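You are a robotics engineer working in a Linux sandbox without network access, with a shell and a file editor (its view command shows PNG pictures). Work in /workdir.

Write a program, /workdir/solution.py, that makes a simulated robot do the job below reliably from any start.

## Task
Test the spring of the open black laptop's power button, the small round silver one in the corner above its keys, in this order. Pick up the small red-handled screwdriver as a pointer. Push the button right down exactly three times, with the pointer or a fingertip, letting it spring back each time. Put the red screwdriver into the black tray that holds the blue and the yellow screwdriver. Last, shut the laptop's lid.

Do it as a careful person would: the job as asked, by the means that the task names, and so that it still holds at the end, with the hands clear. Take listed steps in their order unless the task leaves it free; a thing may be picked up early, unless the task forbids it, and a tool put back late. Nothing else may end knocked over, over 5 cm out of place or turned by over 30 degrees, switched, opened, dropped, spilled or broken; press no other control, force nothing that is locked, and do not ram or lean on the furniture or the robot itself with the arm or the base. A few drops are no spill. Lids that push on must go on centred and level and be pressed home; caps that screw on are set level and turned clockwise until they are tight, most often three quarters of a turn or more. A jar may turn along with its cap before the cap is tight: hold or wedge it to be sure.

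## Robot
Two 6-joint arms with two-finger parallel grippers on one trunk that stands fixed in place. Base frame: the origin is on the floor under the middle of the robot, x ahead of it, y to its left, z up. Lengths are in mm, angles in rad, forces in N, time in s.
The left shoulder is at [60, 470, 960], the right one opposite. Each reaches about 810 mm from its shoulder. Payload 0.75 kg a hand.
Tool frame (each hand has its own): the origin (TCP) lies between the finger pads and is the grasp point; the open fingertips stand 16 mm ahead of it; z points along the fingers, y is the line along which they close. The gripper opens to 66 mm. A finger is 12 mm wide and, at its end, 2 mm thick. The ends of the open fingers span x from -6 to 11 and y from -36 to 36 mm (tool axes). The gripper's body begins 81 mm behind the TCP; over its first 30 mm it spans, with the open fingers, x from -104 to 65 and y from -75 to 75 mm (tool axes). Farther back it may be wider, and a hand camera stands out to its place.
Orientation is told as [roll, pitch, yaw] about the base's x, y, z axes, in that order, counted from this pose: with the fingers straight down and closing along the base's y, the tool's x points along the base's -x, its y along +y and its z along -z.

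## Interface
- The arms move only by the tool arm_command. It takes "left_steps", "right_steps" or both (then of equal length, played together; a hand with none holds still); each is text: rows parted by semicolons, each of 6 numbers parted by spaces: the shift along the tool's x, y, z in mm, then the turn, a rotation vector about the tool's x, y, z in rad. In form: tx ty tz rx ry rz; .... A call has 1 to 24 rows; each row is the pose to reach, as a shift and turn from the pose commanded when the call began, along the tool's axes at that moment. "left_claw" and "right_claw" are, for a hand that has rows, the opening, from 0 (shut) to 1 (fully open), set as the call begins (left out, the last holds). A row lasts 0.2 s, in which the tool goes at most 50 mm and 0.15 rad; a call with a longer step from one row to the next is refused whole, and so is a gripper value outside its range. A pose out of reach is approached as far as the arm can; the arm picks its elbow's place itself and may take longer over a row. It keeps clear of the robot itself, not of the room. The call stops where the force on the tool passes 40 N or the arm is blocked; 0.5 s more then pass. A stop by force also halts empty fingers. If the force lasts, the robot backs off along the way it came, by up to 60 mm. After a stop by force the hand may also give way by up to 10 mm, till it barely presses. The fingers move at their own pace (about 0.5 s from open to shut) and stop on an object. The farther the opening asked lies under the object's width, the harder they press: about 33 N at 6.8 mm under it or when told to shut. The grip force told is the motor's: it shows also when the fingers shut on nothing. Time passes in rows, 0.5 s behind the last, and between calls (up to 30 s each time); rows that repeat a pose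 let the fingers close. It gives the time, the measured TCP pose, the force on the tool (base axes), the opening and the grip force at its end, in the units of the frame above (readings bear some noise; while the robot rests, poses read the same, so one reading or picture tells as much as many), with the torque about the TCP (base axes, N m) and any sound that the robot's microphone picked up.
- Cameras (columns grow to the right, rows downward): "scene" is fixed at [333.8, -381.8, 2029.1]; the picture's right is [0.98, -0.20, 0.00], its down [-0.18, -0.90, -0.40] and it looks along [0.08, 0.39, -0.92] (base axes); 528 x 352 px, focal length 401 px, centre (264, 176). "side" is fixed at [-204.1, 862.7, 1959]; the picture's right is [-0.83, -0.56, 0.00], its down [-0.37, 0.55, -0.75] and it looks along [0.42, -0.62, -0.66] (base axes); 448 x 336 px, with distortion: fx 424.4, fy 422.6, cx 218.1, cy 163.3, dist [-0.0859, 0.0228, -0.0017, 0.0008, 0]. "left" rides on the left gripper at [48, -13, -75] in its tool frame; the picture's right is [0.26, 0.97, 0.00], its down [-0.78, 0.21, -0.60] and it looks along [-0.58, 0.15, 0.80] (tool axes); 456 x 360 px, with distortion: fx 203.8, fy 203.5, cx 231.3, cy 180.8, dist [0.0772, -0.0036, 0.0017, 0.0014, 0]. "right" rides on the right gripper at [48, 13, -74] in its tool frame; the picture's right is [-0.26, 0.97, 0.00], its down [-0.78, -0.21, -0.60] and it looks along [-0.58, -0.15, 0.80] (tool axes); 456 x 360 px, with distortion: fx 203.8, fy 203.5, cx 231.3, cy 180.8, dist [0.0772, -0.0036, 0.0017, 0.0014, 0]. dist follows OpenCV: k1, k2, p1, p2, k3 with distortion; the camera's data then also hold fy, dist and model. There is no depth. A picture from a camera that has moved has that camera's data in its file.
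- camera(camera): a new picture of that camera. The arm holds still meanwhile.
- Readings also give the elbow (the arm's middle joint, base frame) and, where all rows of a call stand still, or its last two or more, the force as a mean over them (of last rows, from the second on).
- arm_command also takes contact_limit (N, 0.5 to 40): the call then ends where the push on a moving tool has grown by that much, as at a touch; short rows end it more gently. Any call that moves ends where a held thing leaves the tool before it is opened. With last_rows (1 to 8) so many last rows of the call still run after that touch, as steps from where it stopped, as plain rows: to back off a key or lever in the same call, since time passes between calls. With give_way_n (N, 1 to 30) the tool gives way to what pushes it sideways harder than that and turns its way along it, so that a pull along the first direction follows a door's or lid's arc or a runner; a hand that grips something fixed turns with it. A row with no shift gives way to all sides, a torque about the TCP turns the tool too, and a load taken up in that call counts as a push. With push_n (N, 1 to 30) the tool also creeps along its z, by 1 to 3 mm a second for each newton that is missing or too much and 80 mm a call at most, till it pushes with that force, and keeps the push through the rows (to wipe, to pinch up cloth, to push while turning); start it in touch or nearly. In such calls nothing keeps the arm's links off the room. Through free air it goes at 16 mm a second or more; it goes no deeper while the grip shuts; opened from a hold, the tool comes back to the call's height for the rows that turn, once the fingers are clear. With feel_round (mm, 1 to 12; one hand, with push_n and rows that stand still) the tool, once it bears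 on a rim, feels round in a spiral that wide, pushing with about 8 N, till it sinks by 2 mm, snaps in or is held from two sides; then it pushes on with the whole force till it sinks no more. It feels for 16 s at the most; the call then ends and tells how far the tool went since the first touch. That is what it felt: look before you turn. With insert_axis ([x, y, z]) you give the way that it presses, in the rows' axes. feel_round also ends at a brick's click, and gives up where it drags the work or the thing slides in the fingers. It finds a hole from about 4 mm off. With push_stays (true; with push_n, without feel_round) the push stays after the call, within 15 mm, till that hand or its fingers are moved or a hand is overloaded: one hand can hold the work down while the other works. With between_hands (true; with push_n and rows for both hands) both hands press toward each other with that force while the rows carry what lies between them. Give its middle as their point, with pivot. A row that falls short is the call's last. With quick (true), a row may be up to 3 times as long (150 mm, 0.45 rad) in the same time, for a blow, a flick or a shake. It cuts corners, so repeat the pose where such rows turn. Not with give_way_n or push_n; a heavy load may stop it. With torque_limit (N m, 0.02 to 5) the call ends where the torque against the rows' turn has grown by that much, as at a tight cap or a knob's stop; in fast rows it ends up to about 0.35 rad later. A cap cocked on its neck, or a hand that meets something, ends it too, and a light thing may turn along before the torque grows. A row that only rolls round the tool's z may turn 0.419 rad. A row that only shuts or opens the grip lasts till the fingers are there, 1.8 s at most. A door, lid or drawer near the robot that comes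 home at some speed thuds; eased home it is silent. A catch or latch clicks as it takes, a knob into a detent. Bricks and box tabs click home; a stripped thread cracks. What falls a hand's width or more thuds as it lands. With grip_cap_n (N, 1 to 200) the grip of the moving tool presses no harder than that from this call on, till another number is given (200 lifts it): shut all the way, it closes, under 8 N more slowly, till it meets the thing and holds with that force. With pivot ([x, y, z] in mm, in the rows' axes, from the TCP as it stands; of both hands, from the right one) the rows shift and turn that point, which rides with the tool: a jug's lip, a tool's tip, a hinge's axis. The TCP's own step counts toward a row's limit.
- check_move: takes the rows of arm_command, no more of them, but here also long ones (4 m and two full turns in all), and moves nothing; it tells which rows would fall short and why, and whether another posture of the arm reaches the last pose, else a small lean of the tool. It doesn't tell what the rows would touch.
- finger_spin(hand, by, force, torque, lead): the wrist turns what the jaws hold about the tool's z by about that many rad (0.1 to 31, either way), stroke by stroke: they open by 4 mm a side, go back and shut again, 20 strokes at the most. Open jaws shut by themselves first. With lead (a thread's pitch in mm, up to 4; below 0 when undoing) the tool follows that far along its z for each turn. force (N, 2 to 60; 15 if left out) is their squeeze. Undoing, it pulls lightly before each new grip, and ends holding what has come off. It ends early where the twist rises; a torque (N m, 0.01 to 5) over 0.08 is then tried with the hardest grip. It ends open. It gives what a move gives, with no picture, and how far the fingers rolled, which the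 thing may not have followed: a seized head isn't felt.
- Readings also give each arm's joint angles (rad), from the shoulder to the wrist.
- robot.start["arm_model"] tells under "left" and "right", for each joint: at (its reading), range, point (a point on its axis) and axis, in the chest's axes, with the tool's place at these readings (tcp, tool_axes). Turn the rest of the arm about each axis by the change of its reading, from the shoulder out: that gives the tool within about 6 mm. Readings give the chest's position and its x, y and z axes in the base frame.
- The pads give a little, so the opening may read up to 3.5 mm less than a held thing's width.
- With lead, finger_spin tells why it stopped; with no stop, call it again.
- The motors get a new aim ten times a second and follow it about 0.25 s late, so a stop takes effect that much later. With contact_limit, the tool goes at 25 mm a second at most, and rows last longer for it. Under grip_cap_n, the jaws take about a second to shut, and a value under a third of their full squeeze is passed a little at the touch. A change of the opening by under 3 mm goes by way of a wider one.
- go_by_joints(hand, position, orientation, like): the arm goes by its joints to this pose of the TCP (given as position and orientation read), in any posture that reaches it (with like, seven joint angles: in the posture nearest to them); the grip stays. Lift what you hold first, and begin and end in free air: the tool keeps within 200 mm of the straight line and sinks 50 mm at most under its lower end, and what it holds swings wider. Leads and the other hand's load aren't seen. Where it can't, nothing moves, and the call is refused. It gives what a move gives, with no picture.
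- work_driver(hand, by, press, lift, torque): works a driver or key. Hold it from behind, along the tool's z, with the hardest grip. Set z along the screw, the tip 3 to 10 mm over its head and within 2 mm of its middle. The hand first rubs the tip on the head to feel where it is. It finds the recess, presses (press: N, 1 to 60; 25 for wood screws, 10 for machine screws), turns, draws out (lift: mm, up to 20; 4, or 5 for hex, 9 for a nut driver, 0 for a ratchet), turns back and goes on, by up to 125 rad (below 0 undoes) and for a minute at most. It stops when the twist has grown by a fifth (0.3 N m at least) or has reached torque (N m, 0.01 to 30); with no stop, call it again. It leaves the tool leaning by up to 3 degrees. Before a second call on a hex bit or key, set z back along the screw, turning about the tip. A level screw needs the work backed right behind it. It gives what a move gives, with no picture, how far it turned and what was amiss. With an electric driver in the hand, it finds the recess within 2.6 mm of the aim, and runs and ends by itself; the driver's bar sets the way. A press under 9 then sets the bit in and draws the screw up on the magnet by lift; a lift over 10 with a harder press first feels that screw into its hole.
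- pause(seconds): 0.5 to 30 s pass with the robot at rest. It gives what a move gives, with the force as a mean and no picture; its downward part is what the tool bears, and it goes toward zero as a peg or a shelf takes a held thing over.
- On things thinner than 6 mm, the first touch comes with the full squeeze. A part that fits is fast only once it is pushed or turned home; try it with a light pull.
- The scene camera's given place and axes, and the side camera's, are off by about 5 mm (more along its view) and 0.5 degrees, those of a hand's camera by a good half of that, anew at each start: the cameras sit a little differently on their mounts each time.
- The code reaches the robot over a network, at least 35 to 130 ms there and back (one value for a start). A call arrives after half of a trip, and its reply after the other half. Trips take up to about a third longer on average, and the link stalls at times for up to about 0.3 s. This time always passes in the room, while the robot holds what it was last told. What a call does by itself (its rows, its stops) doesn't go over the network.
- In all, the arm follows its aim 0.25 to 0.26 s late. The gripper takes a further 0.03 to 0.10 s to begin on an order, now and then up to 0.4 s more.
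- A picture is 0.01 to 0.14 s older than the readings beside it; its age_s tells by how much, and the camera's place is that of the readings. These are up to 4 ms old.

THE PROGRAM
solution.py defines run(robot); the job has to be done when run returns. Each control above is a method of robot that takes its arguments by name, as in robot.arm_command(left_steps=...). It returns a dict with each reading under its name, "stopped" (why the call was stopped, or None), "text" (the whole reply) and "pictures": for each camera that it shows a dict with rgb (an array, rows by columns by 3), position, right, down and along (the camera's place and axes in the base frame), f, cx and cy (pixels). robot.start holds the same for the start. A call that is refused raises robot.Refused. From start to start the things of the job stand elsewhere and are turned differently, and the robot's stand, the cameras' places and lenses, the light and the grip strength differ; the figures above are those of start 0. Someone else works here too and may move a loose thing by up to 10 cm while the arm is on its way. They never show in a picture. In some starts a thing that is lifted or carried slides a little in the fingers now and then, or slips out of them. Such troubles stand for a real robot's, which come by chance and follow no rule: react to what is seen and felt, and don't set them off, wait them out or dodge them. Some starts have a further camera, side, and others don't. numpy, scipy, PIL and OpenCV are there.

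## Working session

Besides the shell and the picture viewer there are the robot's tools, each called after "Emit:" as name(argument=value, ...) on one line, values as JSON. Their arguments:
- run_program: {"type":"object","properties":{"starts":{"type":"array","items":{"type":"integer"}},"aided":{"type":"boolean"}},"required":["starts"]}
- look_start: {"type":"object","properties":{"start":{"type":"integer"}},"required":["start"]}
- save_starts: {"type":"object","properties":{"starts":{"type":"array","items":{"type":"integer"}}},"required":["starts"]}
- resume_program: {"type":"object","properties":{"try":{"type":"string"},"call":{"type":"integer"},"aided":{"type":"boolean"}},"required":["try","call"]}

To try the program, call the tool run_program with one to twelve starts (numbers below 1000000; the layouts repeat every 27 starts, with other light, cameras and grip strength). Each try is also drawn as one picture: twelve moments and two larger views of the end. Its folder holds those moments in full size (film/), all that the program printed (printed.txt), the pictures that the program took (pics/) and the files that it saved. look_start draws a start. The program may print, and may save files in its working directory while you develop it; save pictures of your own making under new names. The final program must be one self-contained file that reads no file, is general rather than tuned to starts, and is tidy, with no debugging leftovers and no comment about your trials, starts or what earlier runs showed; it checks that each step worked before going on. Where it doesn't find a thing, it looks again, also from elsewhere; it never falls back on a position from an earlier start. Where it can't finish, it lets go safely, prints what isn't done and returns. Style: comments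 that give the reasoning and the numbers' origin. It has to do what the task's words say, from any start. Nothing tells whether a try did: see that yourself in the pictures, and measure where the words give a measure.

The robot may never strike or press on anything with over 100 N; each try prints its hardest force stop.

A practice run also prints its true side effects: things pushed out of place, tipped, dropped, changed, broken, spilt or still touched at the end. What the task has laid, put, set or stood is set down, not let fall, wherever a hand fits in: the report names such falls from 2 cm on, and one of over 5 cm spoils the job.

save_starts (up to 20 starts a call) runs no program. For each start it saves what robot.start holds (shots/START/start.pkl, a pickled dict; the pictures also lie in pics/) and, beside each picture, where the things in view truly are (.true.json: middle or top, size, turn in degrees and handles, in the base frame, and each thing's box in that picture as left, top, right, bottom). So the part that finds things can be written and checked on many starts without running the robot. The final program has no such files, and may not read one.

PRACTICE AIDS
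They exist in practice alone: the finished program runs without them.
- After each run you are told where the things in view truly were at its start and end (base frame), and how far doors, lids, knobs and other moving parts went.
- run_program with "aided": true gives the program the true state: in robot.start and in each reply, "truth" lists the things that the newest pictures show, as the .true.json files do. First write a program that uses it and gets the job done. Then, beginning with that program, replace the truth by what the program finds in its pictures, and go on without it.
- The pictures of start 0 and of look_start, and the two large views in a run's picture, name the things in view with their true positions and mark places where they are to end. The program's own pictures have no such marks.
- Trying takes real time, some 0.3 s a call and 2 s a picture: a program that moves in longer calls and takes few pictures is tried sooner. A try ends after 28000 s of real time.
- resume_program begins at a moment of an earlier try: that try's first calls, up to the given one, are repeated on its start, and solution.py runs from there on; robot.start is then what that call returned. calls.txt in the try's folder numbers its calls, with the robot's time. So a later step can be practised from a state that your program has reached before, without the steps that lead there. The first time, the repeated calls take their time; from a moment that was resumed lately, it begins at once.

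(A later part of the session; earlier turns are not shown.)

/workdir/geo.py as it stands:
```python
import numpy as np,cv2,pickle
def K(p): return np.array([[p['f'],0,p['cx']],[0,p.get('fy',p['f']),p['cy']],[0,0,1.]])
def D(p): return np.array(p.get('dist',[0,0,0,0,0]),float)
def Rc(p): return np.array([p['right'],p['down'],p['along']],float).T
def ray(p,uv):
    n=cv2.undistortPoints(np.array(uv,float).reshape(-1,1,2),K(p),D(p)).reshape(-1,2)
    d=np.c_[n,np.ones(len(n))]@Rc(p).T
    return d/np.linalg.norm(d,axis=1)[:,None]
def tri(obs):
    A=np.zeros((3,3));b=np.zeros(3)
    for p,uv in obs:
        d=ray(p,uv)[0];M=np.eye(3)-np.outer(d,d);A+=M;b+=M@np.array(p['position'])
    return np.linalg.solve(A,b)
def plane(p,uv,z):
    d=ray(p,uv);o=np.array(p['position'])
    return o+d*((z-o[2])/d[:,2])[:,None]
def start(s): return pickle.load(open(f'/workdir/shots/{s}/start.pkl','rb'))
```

```bash
cd /workdir && cat src/c_room.py src/d_view.py
```

```text
# ----------------------------------------------------------------------------
# Clearance between the hand and the things on the bench
# ----------------------------------------------------------------------------
def hand_outline(gap):
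    """Points on the hand's outline in the tool frame, taken from pictures of it."""
    points = []
    # Each finger widens from its tip to 27 mm either way and 27 mm thick.
    for share in np.linspace(0, 1, 6):
        depth, width, thick = FINGERTIP - 64 * share, 6 + 21 * share, 2 + 25 * share
        points += [(x * width, y * (gap / 2 + thick), depth) for x in (-1, 0, 1) for y in (-1, 1)]
    # The fingers' rail, the hand camera, the bracket opposite it, and the wrist.
    points += itertools.product((-27, 22), np.linspace(-77, 77, 7), (-76, -100))
    points += itertools.product((45, 65), (-24, 0, 24), (-70, -92))
    points += itertools.product((-60, -90, -116), (-24, 24), (-97, -135))
    points += itertools.product((-38, 38), (-38, 38), (-140, -180, -225))
    return np.array(points, float)


def driver_outline(first=0.0):
    """Points along the screwdriver's axis in its own frame."""
    return np.outer(np.linspace(first, DRIVER_LENGTH, 10), (1, 0, 0))


def box_distance(points, frame, low, high):
    local = apply(inverse(frame), points)
    beyond = np.maximum(np.subtract(low, local), local - np.asarray(high))
    return (np.linalg.norm(np.maximum(beyond, 0), axis=1) + np.minimum(beyond.max(axis=1), 0)).min()


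def lid_frame(laptop, angle):
    """Origin on the hinge, -x out along the lid, z out of the lid's back."""
    return laptop @ pose(HINGE, turn(y=angle))


def laptop_distance(points, laptop, lid_angle=LID_OPEN):
    base = box_distance(points, laptop, (DECK_X[0], DECK_Y[0], -25), (DECK_X[1], DECK_Y[1], 0))
    lid = box_distance(points, lid_frame(laptop, lid_angle),
                       (-LID_LENGTH, DECK_Y[0], LID_FRONT), (0, DECK_Y[1], LID_BACK))
    return min(base, lid)


def tray_distance(points, tray):
    """Distance to the tray's walls, taken 5 mm higher for scraps that lie on the rim."""
    (x, y), top = TRAY_HALF, TRAY_HEIGHT + 5
    walls = [((-x, -y, 0), (x, -y + TRAY_WALL, top)), ((-x, y - TRAY_WALL, 0), (x, y, top)),
             ((-x, -y, 0), (-x + TRAY_WALL, y, top)), ((x - TRAY_WALL, -y, 0), (x, y, top))]
    return min(box_distance(points, tray, low, high) for low, high in walls)


def grip_frame(station, pitch=0.0, roll=0.0, skew=0.0):
    """The tool's pose in the frame of a lying screwdriver, for a grip `station` mm from the cap.

    Without skew the cap is on the hand camera's side. The shut fingers' lowest corner
    (6 mm along, 8 mm across) is on the bench.
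    """
    axes = turn(z=skew) @ turn(x=roll) @ turn(y=pitch) @ FINGERS_DOWN
    depth = (DRIVER_RADIUS - 6 * abs(axes[2, 0]) - 8 * abs(axes[2, 1])) / -axes[2, 2]
    return pose((station, 0, 0), axes) @ pose((0, 0, depth - FINGERTIP))


def cap_lowest(driver):
    """The lowest point of the cap's rim: what touches the button."""
    axis = driver[:3, 0]
    return driver[:3, 3] - (DRIVER_RADIUS - 0.5) * unit(UP - axis * axis[2])


def pointer_axes(azimuth, dip, roll):
    """Tool axes for fingers that point `dip` below level, cap side down, rolled about themselves."""
    return turn(z=azimuth) @ turn(y=dip - np.pi / 2) @ FINGERS_DOWN @ turn(z=roll)


def pointing(axes, held, target):
    """The tool pose with these axes that puts the cap of the held screwdriver on the target."""
    return pose(target - cap_lowest(pose(axes=axes) @ held), axes)


# ----------------------------------------------------------------------------
# Pictures
# ----------------------------------------------------------------------------
# Corners of a finger's two convex parts, in the tool frame with y counted from its pad.
FINGER_PARTS = (
    ((5, 1, 15), (-5, 1, 15), (5, 2, 15), (21, 6, -44), (21, 22, -44), (-27, 7, -44),
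     (-27, 27, -44), (-27, 8, -66)),
    ((22, 8, -44), (23, 30, -44), (25, 25, -52), (16, 42, -56), (10, 45, -60), (-27, 27, -44),
     (-27, 8, -70), (20, 6, -70), (-27, 60, -70)))


class View:
    """A picture, its camera and the colour measures that the models are matched against."""

    def __init__(self, picture, on_hand=False):
        self.on_hand = on_hand
        axes = np.transpose([picture[key] for key in ("right", "down", "along")])
        self.frame = pose(picture["position"], axes)
        self.place = self.frame[:3, 3]
        self.focal = (picture["f"], picture.get("fy", picture["f"]))
        self.centre = (picture["cx"], picture["cy"])
        self.dist = [float(k) for k in picture.get("dist", np.zeros(5))]
        rgb = np.asarray(picture["rgb"], np.float32)
        r, g, b = np.moveaxis(rgb, 2, 0)
        # "red" is weighted so that the wooden bench reads about 0 under any colour cast.
        # "pale" is high for silver and white, and low for wood, colours and black.
        self.measures = {"light": (r + g + b) / 3, "red": r - g - 0.7 * np.maximum(g - b, 0),
                         "pale": 1.5 * rgb.min(axis=2) - 0.5 * rgb.max(axis=2),
                         "blue": b - r, "yellow": g - b}
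        self.hidden = np.zeros(r.shape, np.uint8)
        self.blurred = {}

    def pixels(self, poses, points):
        """Columns and rows (poses x points) of a model's points; -99 outside the lens' field."""
        to_camera = (inverse(self.frame) @ poses).astype(np.float32)
        points = np.column_stack([points, np.ones(len(points))]).astype(np.float32).T
        depth = np.maximum(to_camera[:, 2] @ points, 1e-3)
        x, y = to_camera[:, 0] @ points / depth, to_camera[:, 1] @ points / depth
        square = np.minimum(x * x + y * y, 9)
        k1, k2, p1, p2, k3 = self.dist
        gain = 1 + square * (k1 + square * (k2 + square * k3)) + 2 * (p1 * y + p2 * x)
        column = self.focal[0] * (x * gain + p2 * square) + self.centre[0]
        row = self.focal[1] * (y * gain + p1 * square) + self.centre[1]
        column[square >= 9] = -99
        return column, row

    def pixel_size(self, point):
        """The width (mm) that one pixel covers at a point."""
        return np.linalg.norm(point - self.place) / self.focal[0]

    def shows(self, point, margin):
        """Whether any of the bench within `margin` of a point is in the picture."""
        spots = [(x, y, 0) for x in (-margin, 0, margin) for y in (-margin, 0, margin)]
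        return not np.isnan(self.sample("light", 0.7, pose(point)[None], spots)).all()

    def sample(self, measure, blur, poses, points):
        """A measure at a model's points (poses x points); NaN where the picture lacks them."""
        if (measure, blur) not in self.blurred:
            image = cv2.GaussianBlur(self.measures[measure], (0, 0), blur)
            self.blurred[measure, blur] = np.where(self.hidden, np.float32(np.nan), image)
        return cv2.remap(self.blurred[measure, blur], *self.pixels(poses, points), cv2.INTER_LINEAR,
                         borderMode=cv2.BORDER_CONSTANT, borderValue=np.nan)

    def hide(self, frame, points, margin=3):
        """Leave out what lies within the outline of these points."""
        corners = np.vstack(self.pixels(frame[None], points)).T
        corners = corners[corners[:, 0] != -99].round().astype(np.int32)
        if len(corners) > 2:
            hull = cv2.convexHull(corners)
            cv2.fillConvexPoly(self.hidden, hull, 1)
            cv2.polylines(self.hidden, [hull], True, 1, 2 * margin)
            self.blurred.clear()

    def hide_fingers(self, tool, gap):
        for side, part in itertools.product((-1, 1), FINGER_PARTS):
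            self.hide(tool, np.add(part, (0, gap / 2, 0)) * (1, side, 1))

    def hide_driver(self, driver):
        for first, last, radius in ((0, NOSE_END, DRIVER_RADIUS), (NOSE_END, DRIVER_LENGTH, 2)):
            self.hide(driver, [(x, radius * np.cos(a), radius * np.sin(a))
                               for x in (first, last) for a in np.arange(12) * np.pi / 6])

    def hide_arm(self, arm):
        tool = arm.tool
        joints = [arm.shoulder, np.array(arm.link.reading[arm.side + "_elbow"]),
                  backed(tool, HAND)[:3, 3], backed(tool, 60)[:3, 3]]
        cube = 40 * np.array(list(itertools.product((-1, 1), repeat=3)))
        for a, b in zip(joints, joints[1:]):
            self.hide(pose(), np.vstack([a + cube, b + cube]), 1)
        self.hide(tool, hand_outline(arm.gap), 1)


Pair = namedtuple("Pair", "weight measure contrast high low choices")


class Cues:
    """What a thing should look like from one place: pairs of points that differ in a measure.

    `grain` is the coarseness in pixels: a coarse model is found from farther off, a fine
    one is more exact. `pardon` (0 to 1) is how far it is forgiven that parts are hidden.
    """

    def __init__(self, view, model, frame, grain, pardon=0.0):
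        self.view, self.blur, self.pardon, self.pairs = view, 0.7 * grain, pardon, []
        self.eye = apply(inverse(frame), view.place)
        self.step = grain / view.focal[0]
        model(self)

    def add(self, weight, measure, contrast, high, low, choices=1):
        """The measure is higher at `high` than at `low`; by `contrast`, it counts half.

        With several `choices`, the points fall into so many groups, of which the best counts.
        """
        self.pairs.append(Pair(weight, measure, contrast, high, low, choices))

    def edge(self, weight, measure, contrast, points, along, rising, choices=1):
        """An edge through points, running `along`; the measure is higher on the `rising` side."""
        rays = points - self.eye
        across = unit(np.cross(along, rays))
        across *= np.sign(np.sum(across * rising, axis=1, keepdims=True))
        across *= self.step * np.linalg.norm(rays, axis=1, keepdims=True)
        self.add(weight, measure, contrast, points + across, points - across, choices)

    def agreement(self, pair, poses):
        """How well (-1 to 1) a cue holds, by pose and choice, and the share of it that is hidden."""
        values = self.view.sample(pair.measure, self.blur, poses, np.vstack([pair.high, pair.low]))
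        rise = np.subtract(*np.hsplit(values, 2))
        hidden, rise = np.isnan(rise).mean(axis=1), np.nan_to_num(rise)
        return (rise / (np.abs(rise) + pair.contrast)).reshape(len(poses), pair.choices, -1).mean(axis=2), hidden

    def parts(self, poses):  #dev
        return np.array([self.agreement(pair, poses)[0].max(axis=1) for pair in self.pairs])  #dev

    def score(self, poses):
        total = weight = 0
        for pair in self.pairs:
            agreement, hidden = self.agreement(pair, poses)
            total += pair.weight * agreement.max(axis=1)
            weight += pair.weight * (1 - self.pardon * hidden)
        return total / weight


def refine(view, model, guess, spread, grains=(4, 2, 1), pivot=(0, 0, 0), pardon=0.0):
    """The pose near a guess at which a model fits the picture best, and its score.

    `spread` is the guess' uncertainty along and about its own axes (mm, degrees). The search
    is a differential evolution, which gets over the false fits of repeating patterns.
    """
    random = np.random.default_rng(0)
    scale = np.array(spread) * np.repeat((1, np.pi / 180), 3)

    def poses(steps):
        moves = np.tile(np.eye(4), (len(steps), 1, 1))
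        moves[:, :3, :3] = Rotation.from_rotvec(steps[:, 3:] * scale[3:]).as_matrix()
        moves[:, :3, 3] = steps[:, :3] * scale[:3] + pivot - moves[:, :3, :3] @ pivot
        return guess @ moves

    def merit(steps):
        return cues.score(poses(steps)) / (1 + 0.008 * np.sum(steps**2, axis=1))

    size, best = 80, guess
    steps = 1.2 * random.normal(size=(4000, 6))
    for grain in grains:
        cues = Cues(view, model, best, grain, pardon)
        merits = merit(steps)
        order = np.argsort(-merits)[:size]
        steps, merits = steps[order], merits[order]
        for _ in range(40):
            leaders = np.argsort(-merits)[random.integers(size // 5, size=size)]
            a, b = random.integers(size, size=(2, size))
            trials = steps + random.uniform(0.4, 1, (size, 1)) * (steps[leaders] - steps + steps[a] - steps[b])
            gained = merit(trials)
            better = gained > merits
            steps[better], merits[better] = trials[better], gained[better]
        best = poses(steps[[merits.argmax()]])[0]
        # The next, finer model starts round the survivors, and once more round the guess.
        steps = np.vstack([steps[merits.argmax()], 0.3 * random.normal(size=(10 * size, 6)),
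                           np.repeat(steps, 10, axis=0) + 0.15 * random.normal(size=(10 * size, 6))])
    return best, cues.score(best[None])[0]


def search(view, thing, guess, reach=150):
    """The best fit of a level thing whose middle is within `reach` of a guess, and its score."""
    # A hand camera may be tilted by some degrees against its reading, so that things seem
    # to lie higher or lower than they do. A fixed one is off by half a degree.
    tilt, rises = (3, (-18, 0, 18)) if view.on_hand else (0.5, (0,))
    lattice = np.arange(-50, 50, thing.step) + thing.step / 2
    shifts = np.array([pose((x, y, z)) for x in lattice for y in lattice for z in rises])
    tiles = np.arange(50 - reach, reach, 100)
    finds = []
    # Tile by tile, since a thing looks different from near by and from far off.
    for shift in itertools.product(tiles, tiles, [0]):
        middle = apply(guess, thing.middle) * (1, 1, 0) + thing.height * UP + shift
        if np.any(np.abs(middle - WORK_MIDDLE) > WORK_HALF) or not view.shows(middle, margin=50):
            continue
        grain = max(1, round(0.8 * thing.step / view.pixel_size(middle)))
        best = []
        for yaw in heading(guess) + np.radians(thing.yaws):
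            centred = flat(*middle, yaw) @ inverse(pose(thing.middle))
            scores = Cues(view, thing.model, centred, grain).score(shifts @ centred)
            best.append((scores.max(), shifts[scores.argmax()] @ centred, grain))
        finds.append(max(best, key=lambda find: find[0]))
    finds.sort(key=lambda find: -find[0])
    fits = [refine(view, thing.model, frame, (thing.step, thing.step, 3 * tilt, tilt, tilt, 5),
                   (grain, (grain + 1) / 2, 1), thing.middle) for _, frame, grain in finds[:4]]
    return max(fits, key=lambda fit: fit[1], default=(guess, 0))
```

```bash
cd /workdir && cat src/d2_models.py && sed -n 1,300p src/e_job.py
```

```text
# ----------------------------------------------------------------------------
# What the things look like
# ----------------------------------------------------------------------------
def driver_model(cues, held=False):
    """A silver cap, a black grip, a red band and a bright shaft."""
    facing = unit(cues.eye * (0, 1, 1))
    side = np.cross(X_AXIS, facing)

    def flanks(first, last, radius, sign=1):
        outward = np.repeat([side, -side], 8, axis=0)
        stations = np.tile(np.linspace(first, last, 8), 2)
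        return np.outer(stations, X_AXIS) + radius * outward, X_AXIS, -sign * outward

    def ring(station, radius, sign=1):
        angles = np.linspace(-0.9, 0.9, 7)
        outward = np.outer(np.cos(angles), facing) + np.outer(np.sin(angles), side)
        return station * X_AXIS + radius * outward, np.cross(X_AXIS, outward), sign * X_AXIS

    cues.edge(3, "red", 25, *flanks(BAND_START + 3, BAND_END - 5, DRIVER_RADIUS))
    cues.edge(1, "red", 25, *ring(BAND_START, DRIVER_RADIUS))
    cues.edge(1, "red", 25, *ring(BAND_END, DRIVER_RADIUS, -1))
    cues.edge(1, "light", 30, *ring(CAP_END, DRIVER_RADIUS, -1))
    cues.edge(3 if held else 1, "pale", 20, *flanks(2, CAP_END - 1, CAP_RADIUS))
    grip = flanks(CAP_END + 3, BAND_START - 3, DRIVER_RADIUS, -1)
    shaft = flanks(NOSE_END + 6, DRIVER_LENGTH - 10, SHAFT_RADIUS)
    if held:
        cues.edge(1, "pale", 20, *shaft)
        cues.edge(1, "pale", 20, *ring(DRIVER_LENGTH - 2, 0.3, -1))
    else:
        # On wood the black grip stands out, on black the shaft.
        cues.edge(2, "light", 30, np.vstack([grip[0], shaft[0]]), X_AXIS, np.vstack([grip[2], shaft[2]]), 2)


def held_model(cues):
    driver_model(cues, held=True)


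def box_edges(eye, frame, low, high, wanted):
    """Points on some edges of a box, with the edges' directions and the ways out from them.

    `wanted` picks an edge by its way out and by how many of its two faces the eye sees.
    """
    eye, bounds, found = apply(inverse(frame), eye), np.array([low, high], float), []
    for run, (a, b) in enumerate(((1, 2), (0, 2), (0, 1))):
        for i, j in itertools.product((0, 1), repeat=2):
            point, out = bounds[0] + 3, np.zeros(3)
            point[[a, b]], out[[a, b]] = (bounds[i, a], bounds[j, b]), (2 * i - 1, 2 * j - 1)
            while wanted(out, np.sum(out * (eye - point) > 0)) and point[run] < high[run] - 2:
                found.append((point.copy(), np.eye(3)[run], out))
                # About evenly spaced in the picture.
                point[run] += min(14, 0.04 * np.linalg.norm(point - eye))
    points, along, outward = np.transpose(found, (1, 0, 2)) @ frame[:3, :3].T
    return points + frame[:3, 3], along, outward


def on_outline(_, faces):
    return faces == 1


def walls_model(cues):
    """A black box on the wooden bench; its rim is grey, and lighter than the walls inside."""
    outer = (*-TRAY_HALF, 0), (*TRAY_HALF, TRAY_HEIGHT)
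    inner = (*TRAY_WALL - TRAY_HALF, 0), (*TRAY_HALF - TRAY_WALL, TRAY_HEIGHT)
    cues.edge(2, "light", 30, *box_edges(cues.eye, pose(), *outer, on_outline))
    points, along, outward = box_edges(cues.eye, pose(), *outer, lambda out, _: out[2] > 0)
    cues.edge(1, "yellow", 10, points, along, outward * (1, 1, 0))
    points, along, outward = box_edges(cues.eye, pose(), *inner, lambda out, faces: out[2] > 0 and faces == 1)
    cues.edge(1, "light", 15, points, along, outward * (1, 1, 0))


def tray_model(cues):
    walls_model(cues)
    bands_model(cues)


LANES = np.arange(-45.0, 46, 3)


def bands_model(cues):
    """A blue and a yellow band, each in some lane along the tray's floor."""
    middles = np.array([(x, y, TRAY_FLOOR + DRIVER_RADIUS) for y in LANES for x in (-14, -14, 0, 0, 14, 14)])
    beside = middles + np.tile([(0, 13, 0), (0, -13, 0)], (len(middles) // 2, 1))
    for colour in ("blue", "yellow"):
        cues.add(1, colour, 20, middles, beside, len(LANES))


def free_lane(view, tray):
    """Where across the tray the fingers have the most room between its walls and contents."""
    cues = Cues(view, bands_model, tray, 2)
    taken = [LANES[cues.agreement(pair, tray[None])[0].argmax()] for pair in cues.pairs]
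    # The fingers widen upward: at the rim's height they need 12 mm more than at the floor.
    room = [np.abs(LANES - lane) - DRIVER_RADIUS for lane in taken]
    room.append(TRAY_HALF[1] - TRAY_WALL - 12 - np.abs(LANES))
    note("lanes", taken)  #dev
    return LANES[np.min(room, axis=0).argmax()]


# The keys' letters, row by row from the right; "-" and "'" lie off the lattice.
LETTERS = np.delete([(-20.2 - 19.15 * row, 34.3 + KEY_PITCH * column - 5.05 * row, 1.2)
                     for row in range(4) for column in range(2 * (row == 3), 12)], [1, 25], axis=0)


def letters_model(cues):
    """White letters on black keys."""
    marks = LETTERS
    if cues.step * np.linalg.norm(cues.eye) < 1.5:
        # Where a letter covers many pixels it takes several probes; near ones count double.
        near = np.vstack([LETTERS, LETTERS[LETTERS[:, 1] < 100]])
        marks = np.vstack([near + (x, y, 0) for x in (-2.7, 0, 2.7) for y in (-1, 1)])
    for axis in (X_AXIS, Y_AXIS):
        between = axis * KEY_PITCH / 2
        cues.add(1, "light", 40, np.vstack([marks, marks]), np.vstack([marks + between, marks - between]))


def corner_model(cues):
    """The round button, lighter than the deck, and what lies round it.

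    The letters repeat every 19 mm; the keyboard's dark right edge and the screen's corner
    tell which of them is which.
    """
    letters_model(cues)
    angles = np.arange(24) * np.pi / 12
    outward = np.column_stack([np.cos(angles), np.sin(angles), 0 * angles])
    rim = BUTTON_RADIUS * outward + np.outer(np.where(outward @ cues.eye < 0, 1.8, 0.7), UP)
    cues.edge(1.5, "light", 10, rim, np.cross(UP, outward), -outward)
    cues.edge(0.5, "yellow", 6, rim, np.cross(UP, outward), -outward)
    key_edges = [(x - 19 * row, 21.9 - 5.1 * row, 1.2) for row in range(4) for x in (-28, -24, -20, -16)]
    cues.edge(0.5, "light", 10, np.array(key_edges), X_AXIS, Y_AXIS)
    lid = lid_frame(pose(), LID_OPEN)
    side = apply(lid, SCREEN_CORNER - np.outer(np.linspace(3, 60, 12), X_AXIS))
    foot = apply(lid, SCREEN_CORNER + np.outer(np.linspace(3, 30, 8), Y_AXIS))
    cues.edge(0.6, "light", 8, side, lid[:3, 0], -lid[:3, 1])
    cues.edge(0.4, "light", 8, foot, lid[:3, 1], lid[:3, 0])


def laptop_model(cues):
    """For finding the laptop from afar: the letters, and the screen behind them."""
    letters_model(cues)
    cues.edge(0.7, "light", 30, *box_edges(cues.eye, lid_frame(pose(), LID_OPEN), *LID_BOX, on_outline))


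LID_BOX = (-LID_LENGTH, DECK_Y[0], LID_FRONT), (0, DECK_Y[1], LID_BACK)

# model, enough: what is searched for, and the score that tells it from look-alikes.
# detail, plain, pardon: the same for a close look, in which the fingers hide much of it.
# middle, height, yaws, step: the point that is searched for, and the search's lattice.
Thing = namedtuple("Thing", "name model enough detail plain pardon middle height yaws step")
DRIVER = Thing("the red screwdriver", driver_model, 0.52, driver_model, 0.4, 0,
               (45, 0, 0), BENCH_Z + DRIVER_RADIUS, range(0, 360, 12), 6.25)
TRAY = Thing("the tray", tray_model, 0.48, walls_model, 0.26, 0.8,
             (0, 0, 0), BENCH_Z, range(-90, 90, 10), 10)
LAPTOP = Thing("the laptop", laptop_model, 0.4, corner_model, 0.3, 0.35,
               (-50, 123, 0), DECK_Z, range(-39, 40, 3), 5)
# The part of the bench that the right arm can work on, and spots to look at in a search.
WORK_MIDDLE, WORK_HALF = np.array([550, -150, BENCH_Z]), np.array([260, 560, 100])
LOOKOUTS = [(x, y, BENCH_Z) for x, y in ((470, -250), (450, 50), (500, -500), (650, -300))]


# ----------------------------------------------------------------------------
# The job
# ----------------------------------------------------------------------------
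# The grip lies on the black part of the handle: near enough to the cap for a stiff
# pointer, far enough for the hand to clear the deck.
GRIP_STATION = 35.0
# Openings for the 12.6 mm handle: a roomy one, and one for tight places.
WIDE_GAP, NARROW_GAP = 30.0, 21.0
# The hand camera's place (tool frame), and a way in which neither the fingers nor the
# screwdriver are in its view.
CAMERA, SIGHT = np.array([48.0, 13.0, -74.0]), unit([-0.25, 0.25, 1.0])
# How far the screwdriver may have shifted in the fingers (mm and degrees, as in refine):
# it mostly just slides and swings a little.
SHIFTS_IN_HAND = ((2, 0.3, 0.3, 0.01, 3, 0.3), (5, 2, 3, 0.01, 4, 2), (15, 2, 3, 0.01, 20, 2))
PRESSES = 3

# fit: whether the grip will do for the job, or only for fetching the screwdriver.
Grip = namedtuple("Grip", "tool gap fit")


class Job:
    def __init__(self, robot):
        self.link = Link(robot)
        self.right, self.left = Arm(self.link, "right"), Arm(self.link, "left")
        self.fixed_cameras = [name for name in ("scene", "side") if name in robot.start["pictures"]]
        # The things' frames as last seen; the screwdriver's is where it last lay.
        self.laptop = self.tray = self.driver = None
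        self.lid_angle = LID_OPEN
        # The screwdriver's frame in the tool frame, and its place across the tray.
        self.held = self.lane = None
        self.presses, self.stowed, self.shut = 0, False, False

    # -- getting about --------------------------------------------------------
    def clearance(self, tool, gap, held=None):
        """The least distance from the hand, and what it holds, to the laptop and the tray."""
        points = apply(tool, hand_outline(gap))
        if held is not None:
            points = np.vstack([points, apply(tool @ held, driver_outline())])
        if self.laptop is None:
            return points[:, 2].min() - DECK_Z - LID_LENGTH
        return min(laptop_distance(points, self.laptop, self.lid_angle),
                   np.inf if self.tray is None else tray_distance(points, self.tray),
                   points[:, 2].min() - BENCH_Z + 20)

    def travel(self, arm, goal, gap=None):
        """Go to a tool pose by the shortest of a few routes that keeps 30 mm off things."""
        held = self.held if arm.holding else None
        width = max(arm.gap, gap or 0)

        def stopovers(tool):
            poses = [shifted(tool, up * UP + back * arm.inward(tool))
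                     for up, back in ((40, 0), (90, 0), (40, 100), (110, 100), (180, 160))]
            return [[]] + [[arm.solve(p)] for p in poses if arm.reaches(p)]

        def lacking(route):
            tools = [arm.forward(a + share * (b - a)) for a, b in zip(route, route[1:])
                     for share in np.linspace(0, 1, 4 + int(5 * np.abs(b - a).max()))]
            places = np.array([tool[:3, 3] for tool in tools])
            clear = np.array([self.clearance(tool, width, held) for tool in tools])
            way = np.r_[0, np.cumsum(np.linalg.norm(np.diff(places, axis=0), axis=1))]
            # Near either end no more can be asked than the end itself has.
            wanted = np.minimum(30, np.minimum(clear[0] + way / 5, clear[-1] + (way[-1] - way) / 5))
            # Should the screwdriver slip, it is to land on the bench, not in front of it.
            astray = 0 if held is None else places[[0, -1], 0].min() - places[:, 0].min()
            return (wanted - clear).max() + astray / 20 + way[-1] / 100 + len(route) / 2

        for _ in range(3):
            route = min(([arm.joints] + first + last + [arm.solve(goal)]
                         for first in stopovers(arm.tool) for last in stopovers(goal)), key=lacking)
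            note("travel", arm.side, len(route), lacking(route), goal[:3, 3])  #dev
            if arm.follow([q for a, b in zip(route, route[1:]) for q in arm.sweep(a, b)], gap):
                return
        raise Setback(f"the {arm.side} arm is held up on its way")

    def draw_back(self, arm, distance=60):
        """Take the hand off what it is working on, back along its fingers."""
        arm.lift(8)
        goals = [arm.within_reach(backed(arm.tool, way)) for way in range(distance, 0, -20)]
        arm.move(next((goal for goal in goals if arm.leeway(goal, arm.joints).min() > 0), arm.tool))

    def park(self, arm):
        self.travel(arm, pose(arm.shoulder + (250, 0, 150), FINGERS_DOWN))

    # -- seeing ---------------------------------------------------------------
    def picture(self, camera):
        reply = self.link.call("camera", camera=camera)
        return View(reply["pictures"][camera], on_hand=camera not in self.fixed_cameras)

    def overviews(self):
        """New pictures from the fixed cameras, without the arms."""
        views = [self.picture(camera) for camera in self.fixed_cameras]
        for view, arm in itertools.product(views, (self.left, self.right)):
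            view.hide_arm(arm)
        return views

    def look(self):
        """A new picture from the right hand, without the fingers and what they hold."""
        arm, view = self.right, self.picture("right")
        if arm.holding:
            self.see_held(view)
            view.hide_driver(arm.tool @ self.held)
        view.hide_fingers(arm.tool, arm.gap)
        return view

    def see_held(self, view, shifts=SHIFTS_IN_HAND):
        """Measure how the screwdriver lies in the fingers.

        Its distance from the camera shows only faintly, above all in shadow, so a large
        shift is believed only if it fits clearly better than a small one.
        """
        tool, pivot = self.right.tool, apply(inverse(self.held), (0, 0, 5))
        fits = [refine(view, held_model, tool @ self.held, shift, pivot=pivot) for shift in shifts]
        frame, score = fits[np.argmax([fit[1] - 0.04 * rank for rank, fit in enumerate(fits)])]
        keep("held", held=self.held, tool=tool, gap=self.right.gap, found=frame, score=score)  #dev
        note("   held", score, apply(inverse(tool), frame[:3, 3]), 57.3 * (inverse(tool) @ frame)[1:3, 0], np.round([100 * f[1] for f in fits]))  #dev
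        if score < 0.33:
            raise Setback("the red screwdriver does not lie in the fingers as it should")
        self.held = inverse(tool) @ frame

    def look_at(self, point):
        """A picture of a point from the right hand, from the nearest place that has room."""
        arm = self.right
        gap, held = (None, self.held) if arm.holding else (FULL_GAP, None)
        bearing = np.arctan2(point[1] - arm.shoulder[1], point[0] - arm.shoulder[0])
        for distance, dip, veer in itertools.product((300, 380, 460, 560), (75, 60, 45), (0, -25, 25)):
            axes = pointer_axes(bearing + np.radians(veer), np.radians(dip), 0)
            tool = pose(point - axes @ (CAMERA + distance * SIGHT), axes)
            if arm.reaches(tool) and self.clearance(tool, gap or arm.gap, held) > 45:
                note("look_at", point, distance, dip, veer)  #dev
                self.travel(arm, tool, gap)
                break
        return self.look()

    def find(self, thing, last_seen=None):
        """Where a thing is. Failing the fixed cameras, the right hand looks round for it."""
        guess = pose(WORK_MIDDLE - thing.middle) if last_seen is None else last_seen

        def attempts():
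            yield self.overviews(), 550 if last_seen is None else 150
            if last_seen is not None:
                yield [self.look_at(apply(guess, thing.middle))], 150
            for point in LOOKOUTS:
                view = self.look_at(np.array(point))
                # The arm itself may have been in the fixed cameras' way.
                yield self.overviews(), 950
                yield [view], 950

        for views, reach in attempts():
            frame, score = max((search(view, thing, guess, reach) for view in views), key=lambda fit: fit[1])
            note("find", thing.name, score, frame[:3, 3], 57.3 * heading(frame))  #dev
            keep("find", thing=thing.name, found=frame, score=score)  #dev
            if score > thing.enough:
                return flat(*frame[:2, 3], thing.height, heading(frame))
        raise Trouble(f"{thing.name} is nowhere to be seen")

    def locate(self, view, thing, guess, spread):
        """A thing's frame as the right hand sees it close by, or None if it isn't there.

        The hand is turned by some degrees against its reading, so the frame seems turned
        about the hand by as much. Its pose relative to the fingers is right all the same.
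        """
        pivot = apply(inverse(guess), self.right.tool[:3, 3])
        frame, score = refine(view, thing.detail, guess, (spread, spread, 5, 3, 3, 3), (4, 2, 1), pivot, thing.pardon)
        # Someone may have moved it since the last look; along an edge, that hardly spoils the fit.
        moved = refine(view, thing.detail, guess, (35, 35, 5, 3, 3, 6), (12, 6, 3, 1), pivot, thing.pardon)
        if moved[1] > score + 0.02:
            note("   wide fit", score, moved[1])  #dev
            frame, score = moved
        keep("locate", thing=thing.name, guess=guess, found=frame, score=score, spread=spread, tool=self.right.tool, gap=self.right.gap, held=self.held if self.right.holding else None)  #dev
        note("   locate", thing.name, score, frame[:3, 3], 57.3 * Rotation.from_matrix(frame[:3, :3]).as_rotvec())  #dev
        return frame if score > thing.plain else None

    def home_in(self, stages, plan, see):
        """Approach by stages, looking anew at each: the hand's errors shrink with the distance.

        stages: (distance, tolerance) in mm. plan(distance) gives a stage's tool pose and
        opening. see(view, distance) updates what the plan rests on, and is False if the
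        thing is gone. Returns whether the hand has arrived.
        """
        arm = self.right

        def off(goal):
            # Measured at both ends of the handle; the height matters least.
            ends = [(35, 0, 0), (-40, 0, 0)]
            return np.linalg.norm((apply(goal, ends) - apply(arm.tool, ends)) * (1, 1, 0.4), axis=1).max()

        for distance, tolerance in stages:
            goal, gap = plan(distance)
            for _ in range(6):
                goal = arm.within_reach(goal)
                if off(goal) > 80 or np.abs(arm.solve(goal) - arm.joints).max() > 0.5:
                    self.travel(arm, goal, gap)
                elif off(goal) > tolerance or goal[2, 3] < arm.tool[2, 3] - 10 or gap and abs(gap - arm.gap) > 2:
                    arm.move(goal, step=10, gap=gap)
                note("homing", distance, state(arm, goal))  #dev
                if not see(self.look(), distance):
                    return False
                goal, gap = plan(distance)
                note("   off", off(arm.within_reach(goal)))  #dev
                if off(arm.within_reach(goal)) <= tolerance:
                    break
                # Close to things, the hand makes no wide move.
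                if distance < 80 and off(goal) > 35:
                    return False
            else:
                return False
        return True

    # -- picking up and laying down -------------------------------------------
    def plan_grip(self):
        """The best grip on the screwdriver where it lies.

        A grip for the job stands nearly upright on the handle. Where that is out of reach
        or has no room, any slanted grip serves to fetch the screwdriver to a better place.
        """
        arm, plans = self.right, []
        upright = itertools.product([GRIP_STATION], (0, 5, -5, 10), (0, 6, -6, 12, -12), (0, 12, -12))
        slanted = itertools.product((20, 45, 75), range(-36, 37, 9), range(-27, 28, 9),
                                    (0, 20, -20, 35, -35, 180, 160, -160, 145, -145))
        for fit, choices in ((True, upright), (False, slanted)):
            for station, pitch, roll, skew in choices:
                tool = self.driver @ grip_frame(station, *np.radians([pitch, roll, skew]))
                if not (arm.reaches(tool) and arm.reaches(backed(tool, 30))):
                    continue
                askew = min(abs(skew), 180 - abs(skew))
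                for gap in (WIDE_GAP, NARROW_GAP) if askew < 15 else [WIDE_GAP]:
                    # Raised a little, for what the screwdriver lies on is no obstacle.
                    clear = self.clearance(shifted(tool, 6 * UP), gap)
                    # Of like grips the one nearest to the hand's present attitude wins.
                    cost = (abs(pitch) / (1 if fit else 3) + abs(roll) + askew / 2 + 2 * (WIDE_GAP - gap)
                            + 5 * max(0, 6 - clear) + 10 * angle_between(tool, arm.tool))
                    if clear > 1 or not fit:
                        plans.append((cost, Grip(tool, gap, fit)))
                        plans[-1] += ((station, pitch, roll, skew, gap, clear),)  #dev
            if plans:
                note("   grip", fit, min(plans, key=lambda plan: plan[0])[2])  #dev
                return min(plans, key=lambda plan: plan[0])[1]
        raise Trouble("the red screwdriver is out of reach")

    def grasp(self):
        """Home in on the screwdriver and shut the fingers on it. Whether the grip is for the job."""
        arm, grip = self.right, self.plan_grip()

        def plan(distance):
            # From afar the open fingers leave the camera a freer view.
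            return backed(grip.tool, distance), FULL_GAP if distance > 60 else grip.gap

        def see(view, distance):
            nonlocal grip
            driver = self.locate(view, DRIVER, self.driver, 4 + 0.1 * distance)
            if driver is None:
                driver, score = search(view, DRIVER, self.driver)
                note("   search", score, driver[:3, 3])  #dev
                if score < DRIVER.enough:
                    return False
            self.driver = levelled(driver, DRIVER.middle)
            if distance > 60 and tray_distance(apply(driver, driver_outline()), self.tray) < 60:
                self.see_tray(view, distance)
            grip = self.plan_grip()
            return True

        if not self.home_in(((100, 20), (30, 8), (12, 3)), plan, see):
            self.draw_back(arm)
            return False
        arm.move(backed(grip.tool, 5), step=5)
        # The fingers shut while they bear lightly on the bench, so that they take the handle
        # below its middle.
        arm.touch_down(25)
        note("down", state(arm, grip.tool))  #dev
        arm.set_gap(0)
        note("shut", state(arm, grip.tool))  #dev
        if not 9 < arm.gap < 15:
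            self.let_go(grip.gap)
            return False
        # The shutting fingers have squared the screwdriver up between their pads.
        x, _, z = apply(inverse(arm.tool), self.driver[:3, 3])
        along = unit(self.driver[:3, 0] @ arm.tool[:3, :3] * (1, 0, 1))
        self.held = pose((x, 0, z), np.column_stack([along, Y_AXIS, np.cross(along, Y_AXIS)]))
        arm.holding = True
        return grip.fit

    def let_go(self, gap):
        """Open the fingers where they are and draw them straight up."""
        arm = self.right
        arm.holding = False
        arm.ease()
        arm.set_gap(gap)
        arm.lift(12)
        arm.move(arm.within_reach(shifted(arm.tool, 55 * UP)))

    def fetch(self):
        """Carry the screwdriver just above the bench to where an upright grip has reach and room."""
        arm = self.right
        arm.lift(6)
        start, choices = arm.tool, []
        for way, veer in itertools.product(range(30, 260, 15), np.radians(range(-180, 180, 15))):
            shift = way * turn(z=veer) @ arm.inward(start)
            if not arm.reaches(shifted(start, shift)):
```

```bash
cd /workdir && sed -n 300,620p src/e_job.py; cat src/x_dev.py; cat t19.py
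```

```text
            if not arm.reaches(shifted(start, shift)):
                continue
            on_the_way = min(self.clearance(shifted(start, share * shift), arm.gap, self.held)
                             for share in np.arange(25, way, 15) / way)
            ends = apply(shifted(self.driver, shift), driver_outline())
            room = min(tray_distance(ends, self.tray), laptop_distance(ends, self.laptop))
            short = arm.stretch(shifted(self.driver, shift) @ grip_frame(GRIP_STATION)) - REACH
            # A short way that doesn't lead toward the bench's edge is the safest.
            choices.append((2 * max(0, short + 30) + 3 * max(0, 50 - room) + 10 * max(0, 10 - on_the_way)
                            + way / 5 + max(0, -shift[0]) / 10, shift))
        if not choices:
            raise Trouble("the red screwdriver cannot be fetched to a better place")
        shift = min(choices, key=lambda choice: choice[0])[1]
        note("fetch", shift, min(choices, key=lambda choice: choice[0])[0])  #dev
        arm.move(shifted(start, shift), step=10)
        arm.touch_down(30)
        self.driver = shifted(self.driver, shift)
        self.let_go(WIDE_GAP)

    def pick_up(self):
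        arm = self.right
        for _ in range(8):
            self.driver = self.find(DRIVER, self.driver)
            if laptop_distance(apply(self.driver, [DRIVER.middle]), self.laptop) < 0:
                self.driver = shifted(self.driver, (DECK_Z - BENCH_Z) * UP)
            if self.grasp():
                arm.lift(15)
                self.see_held(self.picture("right"), SHIFTS_IN_HAND[1:])
                return
            if arm.holding:
                self.fetch()
        raise Trouble("the red screwdriver could not be picked up")

    def plan_laying(self, place):
        """The tool pose that lays the screwdriver down along a place's x, its middle on the origin.

        It may point either way, and lies as level and is held as upright as the reach allows.
        """
        arm, half, plans = self.right, DRIVER_LENGTH / 2, []
        for yaw, pitch, roll in itertools.product((0, 180), range(-20, 21, 4), range(-20, 21, 10)):
            a, b, c = np.radians([yaw, pitch, roll])
            lain = pose((0, 0, half * abs(np.sin(b))), turn(z=a) @ turn(y=b) @ turn(x=c))
            tool = place @ lain @ pose((-half, 0, 0)) @ inverse(self.held)
            if arm.reaches(tool) and arm.reaches(shifted(tool, 55 * UP)):
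                clear = self.clearance(shifted(tool, 6 * UP), NARROW_GAP)
                cost = 3 * abs(pitch) + abs(roll) + 3 * max(0, 12 - clear) + 10 * angle_between(tool, arm.tool)
                plans.append((cost, tool))
                plans[-1] += ((yaw, pitch, roll, clear),)  #dev
        if not plans:
            raise Trouble("the place for the red screwdriver is out of reach")
        note("   laying", min(plans, key=lambda plan: plan[0])[2])  #dev
        return min(plans, key=lambda plan: plan[0])[1]

    def lower(self, tool):
        """From just above this tool pose, lower the screwdriver till it bears."""
        arm = self.right
        arm.move(shifted(tool, 7 * UP), step=5)
        arm.touch_down(30)
        note("down", state(arm, tool))  #dev

    def put_back(self):
        """Lay the screwdriver down where it was picked up."""
        tool = self.plan_laying(self.driver @ pose((DRIVER_LENGTH / 2, 0, 0)))
        self.travel(self.right, shifted(tool, 55 * UP))
        self.lower(tool)
        self.let_go(NARROW_GAP)

    # -- the button -----------------------------------------------------------
    def plan_pointer(self, laptop):
        """Tool axes, in the laptop's frame, for pressing with the screwdriver's cap.

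        The button lies 16 mm from the lid, so the hand comes in aslant from the front
        right; of the slants within reach it takes the one with the most room.
        """
        arm, plans = self.right, []
        for azimuth, dip, roll in itertools.product(range(40, 91, 5), range(25, 46, 5), range(-50, 21, 10)):
            axes = pointer_axes(*np.radians([azimuth, dip, roll]))
            tool = pointing(laptop[:3, :3] @ axes, self.held, apply(laptop, BUTTON_TOP * UP))
            if all(map(arm.reaches, (shifted(tool, 15 * UP), shifted(tool, -15 * UP),
                                     backed(shifted(tool, 10 * UP), 110)))):
                lean = np.degrees(np.arccos((tool @ self.held)[2, 0]))
                # The steeper the fingers, the better the camera sees the deck.
                plans.append((2 * min(self.pointer_room(tool, laptop), 13) - 0.2 * lean + 0.15 * dip, axes))
                plans[-1] += ((azimuth, dip, roll, self.pointer_room(tool, laptop)),)  #dev
        if not plans:
            raise Trouble("the button is out of reach")
        note("pointer", max(plans, key=lambda plan: plan[0])[2])  #dev
        return max(plans, key=lambda plan: plan[0])[1]

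    def pointer_room(self, tool, laptop):
        """The clearance of all but the screwdriver's cap."""
        hand = apply(tool, hand_outline(self.right.gap))
        shaft = apply(tool @ self.held, driver_outline(25))
        return min(laptop_distance(hand, laptop), tray_distance(hand, self.tray),
                   laptop_distance(shaft, laptop) - 5)

    def press(self, height):
        """One stroke on the button from `height` mm above it. Whether it clicked.

        The button bottoms out with the aim 4 to 6 mm beyond it; from 9 mm on the
        screwdriver would swing in the fingers.
        """
        arm, before = self.right, self.link.clicks
        arm.stroke(arm.held_up() - height - 4, step=6)
        note("   stroke", arm.tool[:3, 3], arm.held_up(), self.link.clicks)  #dev
        for _ in range(4):
            if self.link.clicks == before and arm.held_up() < 7:
                arm.stroke(-4, step=5)
                note("   stroke", arm.tool[:3, 3], arm.held_up(), self.link.clicks)  #dev
        if arm.held_up() < 5:
            arm.stroke(arm.held_up() - 6)
            note("   top up", arm.tool[:3, 3], arm.held_up(), self.link.clicks)  #dev
        return self.link.clicks > before

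    def work_button(self):
        """Bring the cap over the button and press till the count is full, or it is lost from sight."""
        arm, seen = self.right, self.laptop
        axes = self.plan_pointer(seen)
        # Under load the cap skids on by a millimetre or two, so it starts short of the middle.
        aim = np.array([-1.0, -1.2])

        def plan(distance):
            # Right over the button the hand only shifts, it no longer turns.
            attitude = seen[:3, :3] @ axes if distance else arm.tool[:3, :3]
            # From 10 mm up, the button shows midway between the cap and the picture's edge.
            target = apply(seen, (*aim, BUTTON_TOP + 10))
            return backed(pointing(attitude, self.held, target), distance), None

        def see(view, distance):
            nonlocal seen
            laptop = self.locate(view, LAPTOP, seen, 3 + 0.08 * distance)
            if laptop is not None:
                seen, self.laptop = laptop, levelled(laptop)
                note("   cap", cap())  #dev
            return laptop is not None

        def cap():
            return apply(inverse(seen), cap_lowest(arm.tool @ self.held)) - BUTTON_TOP * UP

        if not self.home_in([(110, 30)], plan, see):
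            return
        axes = self.plan_pointer(seen)
        stages = [(90, 15), (50, 9), (20, 5), (0, 2.5)]
        for _ in range(PRESSES + 3):
            if self.presses >= PRESSES or not self.home_in(stages, plan, see):
                return
            stages = stages[-1:]
            if self.pointer_room(shifted(arm.tool, -cap()[2] * UP), seen) < 2:
                raise Setback("the pointer has no room beside the lid")
            before = self.link.clicks
            try:
                if not self.press(cap()[2]) and see(self.look(), 0):
                    aim -= np.clip(0.7 * cap()[:2], -4, 4)
                note("pressed", self.link.clicks, cap())  #dev
                # Left slowly, the button chatters and is pressed again.
                arm.lift(12, step=60)
                note("lifted", self.link.clicks, cap())  #dev
            finally:
                self.presses += self.link.clicks - before

    def test_button(self):
        for _ in range(4):
            self.laptop = self.find(LAPTOP, self.laptop)
            self.work_button()
            self.draw_back(self.right, 100)
            if self.presses >= PRESSES:
                return
        raise Trouble("the button does not click")

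    # -- the tray -------------------------------------------------------------
    def inspect_tray(self):
        """A picture of the whole tray from the empty right hand, and the tray's frame in it."""
        for _ in range(3):
            view = self.look_at(apply(self.tray, TRAY.middle))
            tray, score = search(view, TRAY, self.tray)
            note("inspect", score, tray[:3, 3])  #dev
            keep("inspect", found=tray, score=score)  #dev
            # Where the tray is known to stand, a poorer fit will do.
            if score > 0.8 * TRAY.enough:
                self.tray = flat(*tray[:2, 3], BENCH_Z, heading(tray))
                return view, tray
            self.tray = self.find(TRAY, self.tray)
        raise Trouble("the hand's camera does not show the tray")

    def see_tray(self, view, distance):
        tray = self.locate(view, TRAY, self.tray, 4 + 0.08 * distance)
        if tray is not None:
            self.tray = levelled(tray, (0, 0, TRAY_HEIGHT / 2))
        return tray is not None

    def inside(self, driver, tray):
        """Whether a screwdriver lies between a tray's walls, with neither end up on the rim."""
        ends = apply(inverse(tray) @ driver, driver_outline()[[0, -1]])
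        note("inside", ends[0], ends[1])  #dev
        return bool(np.all(np.abs(ends[:, :2]) < TRAY_HALF + 3) and np.all(ends[:, 2] < TRAY_HEIGHT - 4))

    def stow(self):
        """Lay the screwdriver into the tray's free lane. Whether it is then seen to lie there."""
        arm = self.right

        def plan(height):
            place = self.tray @ pose((0, self.lane, TRAY_FLOOR + DRIVER_RADIUS))
            return shifted(self.plan_laying(place), height * UP), None

        for _ in range(4):
            # At 55 mm the screwdriver is still above the rim; it has 12 mm to spare at each end.
            if self.home_in(((100, 20), (55, 5), (20, 5)), plan, self.see_tray):
                self.lower(plan(0)[0])
                self.see_tray(self.look(), 0)
                if self.inside(arm.tool @ self.held, self.tray):
                    break
            self.draw_back(arm)
            self.tray = self.find(TRAY, self.tray)
        else:
            raise Trouble("the red screwdriver does not go into the tray")
        self.driver = levelled(arm.tool @ self.held, DRIVER.middle)
        in_tray = inverse(self.tray) @ self.driver
        self.let_go(NARROW_GAP)
        view, tray = self.inspect_tray()
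        driver, score = refine(view, DRIVER.detail, tray @ in_tray, (8, 12, 2, 0.01, 1, 5), pivot=DRIVER.middle)
        note("stowed", score)  #dev
        keep("stowed", found=driver, score=score, tray=tray)  #dev
        return score > DRIVER.plain and self.inside(driver, tray)

    # -- the lid --------------------------------------------------------------
    def hook(self, angle, overlap=40):
        """The left hand's pose for pushing the lid at this angle (degrees) by its left edge.

        The laptop is light and may overhang the bench. So the fingers pull near the lid's
        top, where it takes the least force, and end between the hinge and the laptop's
        middle, where pressing cannot tip it.
        """
        radius = np.interp(angle, (10, 55), (80, 185))
        dip = np.radians(np.interp(angle, (10, 80), (50, 25)))
        lid = lid_frame(self.laptop, np.radians(angle))
        tip = apply(lid, (-radius, DECK_Y[1] - overlap, LID_BACK + 4))
        return backed(pose(tip, self.laptop[:3, :3] @ pointer_axes(-np.pi / 2, dip, 0)), FINGERTIP)

    def shut_lid(self):
        """Push the lid down from behind. Whether it then feels and looks shut."""
        arm = self.left
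        self.travel(arm, self.hook(104, -50), gap=0)
        arm.move(self.hook(104))
        note("behind", state(arm, self.hook(104)))  #dev
        # The last degrees go slowly, so that the lid comes home without a thud.
        angles = np.r_[np.arange(103, 16, -1.0), np.arange(16, -9, -0.35)]
        arm.follow([arm.solve(self.hook(angle)) for angle in angles], touching=True)
        bears = arm.touch_down(25, firm=13, step=3)
        note("closed", bears, state(arm, self.hook(0)))  #dev
        down = bears and abs(arm.tool[2, 3] - self.hook(0)[2, 3]) < 14
        self.draw_back(arm, 120)
        self.lid_angle = 0 if down else LID_OPEN
        self.park(arm)
        keys = max(search(view, LAPTOP, self.laptop, 50)[1] for view in self.overviews())
        note("keys", keys)  #dev
        self.lid_angle = 0 if keys < LAPTOP.enough else LID_OPEN
        return down and keys < LAPTOP.enough

    # -- all of it ------------------------------------------------------------
    def run(self):
        self.laptop = self.find(LAPTOP)
        self.tray = self.find(TRAY)
        self.lane = free_lane(*self.inspect_tray())
        for _ in range(8):
            try:
                if self.right.holding:
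                    self.put_back()
                self.pick_up()
                if self.presses < PRESSES:
                    self.test_button()
                self.stowed = self.stow()
            except Setback as setback:
                note("SETBACK", setback, self.right.holding, self.right.tool[:3, 3])  #dev
                self.draw_back(self.right)
            if self.stowed:
                break
        else:
            raise Trouble("the red screwdriver keeps slipping")
        self.park(self.right)
        self.laptop = self.find(LAPTOP, self.laptop)
        self.shut = any(self.shut_lid() for _ in range(3))

    def withdraw(self, refused):
        """Lay down what is held and take both hands away, as far as that can be done."""
        mishaps = contextlib.suppress(Trouble, refused)
        for arm in (self.right, self.left):
            with mishaps:
                self.draw_back(arm)
            with mishaps:
                if arm.holding:
                    self.put_back()
            with mishaps:
                self.park(arm)

    def report(self):
        undone = [what for what, done in (
            (f"{PRESSES} presses of the button ({self.presses} were heard)", self.presses == PRESSES),
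            ("the red screwdriver into the tray", self.stowed),
            ("shutting the lid", self.shut)) if not done]
        print("Not done: " + "; ".join(undone) if undone else "All done.")


def run(robot):
    robot = Spy(robot)  #dev
    job = Job(robot)
    robot.job = job  #dev
    try:
        job.run()
    except (Trouble, robot.Refused) as trouble:
        print("Stopped:", trouble)
        job.withdraw(robot.Refused)
    except Exception:  #dev
        traceback.print_exc(file=__import__("sys").stdout)  #dev
    job.report()
    pickle.dump(LOG, open("log.pkl", "wb"))  #dev


import pickle, traceback
np.set_printoptions(precision=1, suppress=True, linewidth=200)
LOG = []
def fmt(v):
    if isinstance(v, (float, np.floating)): return "%.2f" % v
    if isinstance(v, tuple): return "(" + " ".join(map(fmt, v)) + ")"
    return str(v)
def note(*a):
    with open("notes.txt", "a") as f: print("[%d]" % (len(LOG) - 1), *map(fmt, a), file=f)
def keep(tag, **data):
    LOG[-1][2].setdefault("kept", []).append((tag, data))
def state(arm, goal):
    r = arm.link.reading
    return "t=%.0f at %s err %s ang %.1f qerr %s bias %s F %s gap %.1f" % (r["clock"], arm.tool[:3, 3], arm.tool[:3, 3] - goal[:3, 3], np.degrees(angle_between(arm.tool, goal)),
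        np.round(1000 * wrap(arm.joints - arm.solve(goal))).astype(int), np.round(1000 * arm.bias).astype(int), r[arm.side + "_force"], arm.gap)
class Spy:
    def __init__(s, robot):
        s.robot, s.start, s.Refused = robot, robot.start, robot.Refused
        LOG.append(("start", {}, dict(robot.start)))
    def __getattr__(s, name):
        def call(**kw):
            j = s.__dict__.get("job")
            if j: LOG[-1][2]["snap"] = dict({k: getattr(j, k) for k in ("laptop", "tray", "driver", "held", "lane", "presses", "lid_angle")},
                arms={a.side: (a.aim.copy(), a.bias.copy(), a.holding) for a in (j.left, j.right)})
            o = getattr(s.robot, name)(**kw)
            LOG.append((name, kw, dict(o)))
            extra = [l for l in o["text"].splitlines() if l.startswith("heard") or "reach" in l]
            if o.get("stopped") or extra: note("   !!", o.get("stopped"), extra)
            return o
        return call
from vl import *
exec(src('e_job'))
def keep(*a,**k): pass
from t8 import truths
from geo import start
class R_: pass
def job(s):
    r=R_(); r.start=start(s); j=Job(r); T=truths(s); j.laptop,j.tray,j.driver=T['L'],T.get('T'),T.get('D'); return j
if __name__=='__main__':
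  def note(*a):
    global last; last=a
  seen=set()
  for s in range(27):
    j=job(s)
    if j.tray is None: continue
    key=tuple(np.round(np.r_[j.laptop[:2,3],j.tray[:2,3]]))
    if key in seen: continue
    seen.add(key); j.link.reading['right_finger_gap']=12; line=''
    for sw in (0,7):
        j.held=pose((35,0,9-.6*sw),turn(y=np.radians(sw))@np.diag([-1.,1,-1]))
        t0=time.time(); axes=j.plan_pointer(j.laptop)
        tool=pointing(j.laptop[:3,:3]@axes,j.held,apply(j.laptop,BUTTON_TOP*UP))
        q0,q1=j.right.solve(tool),j.right.solve(backed(shifted(tool,10*UP),110))
        line+=' | %s lean %.0f q5 %.2f %.2f q6 %.2f %.2f'%(np.round(last[1]).astype(int),np.degrees(np.arccos((tool@j.held)[2,0])),q0[4],q1[4],q0[5],q1[5])
    print(s,np.array(key).astype(int),line)
```

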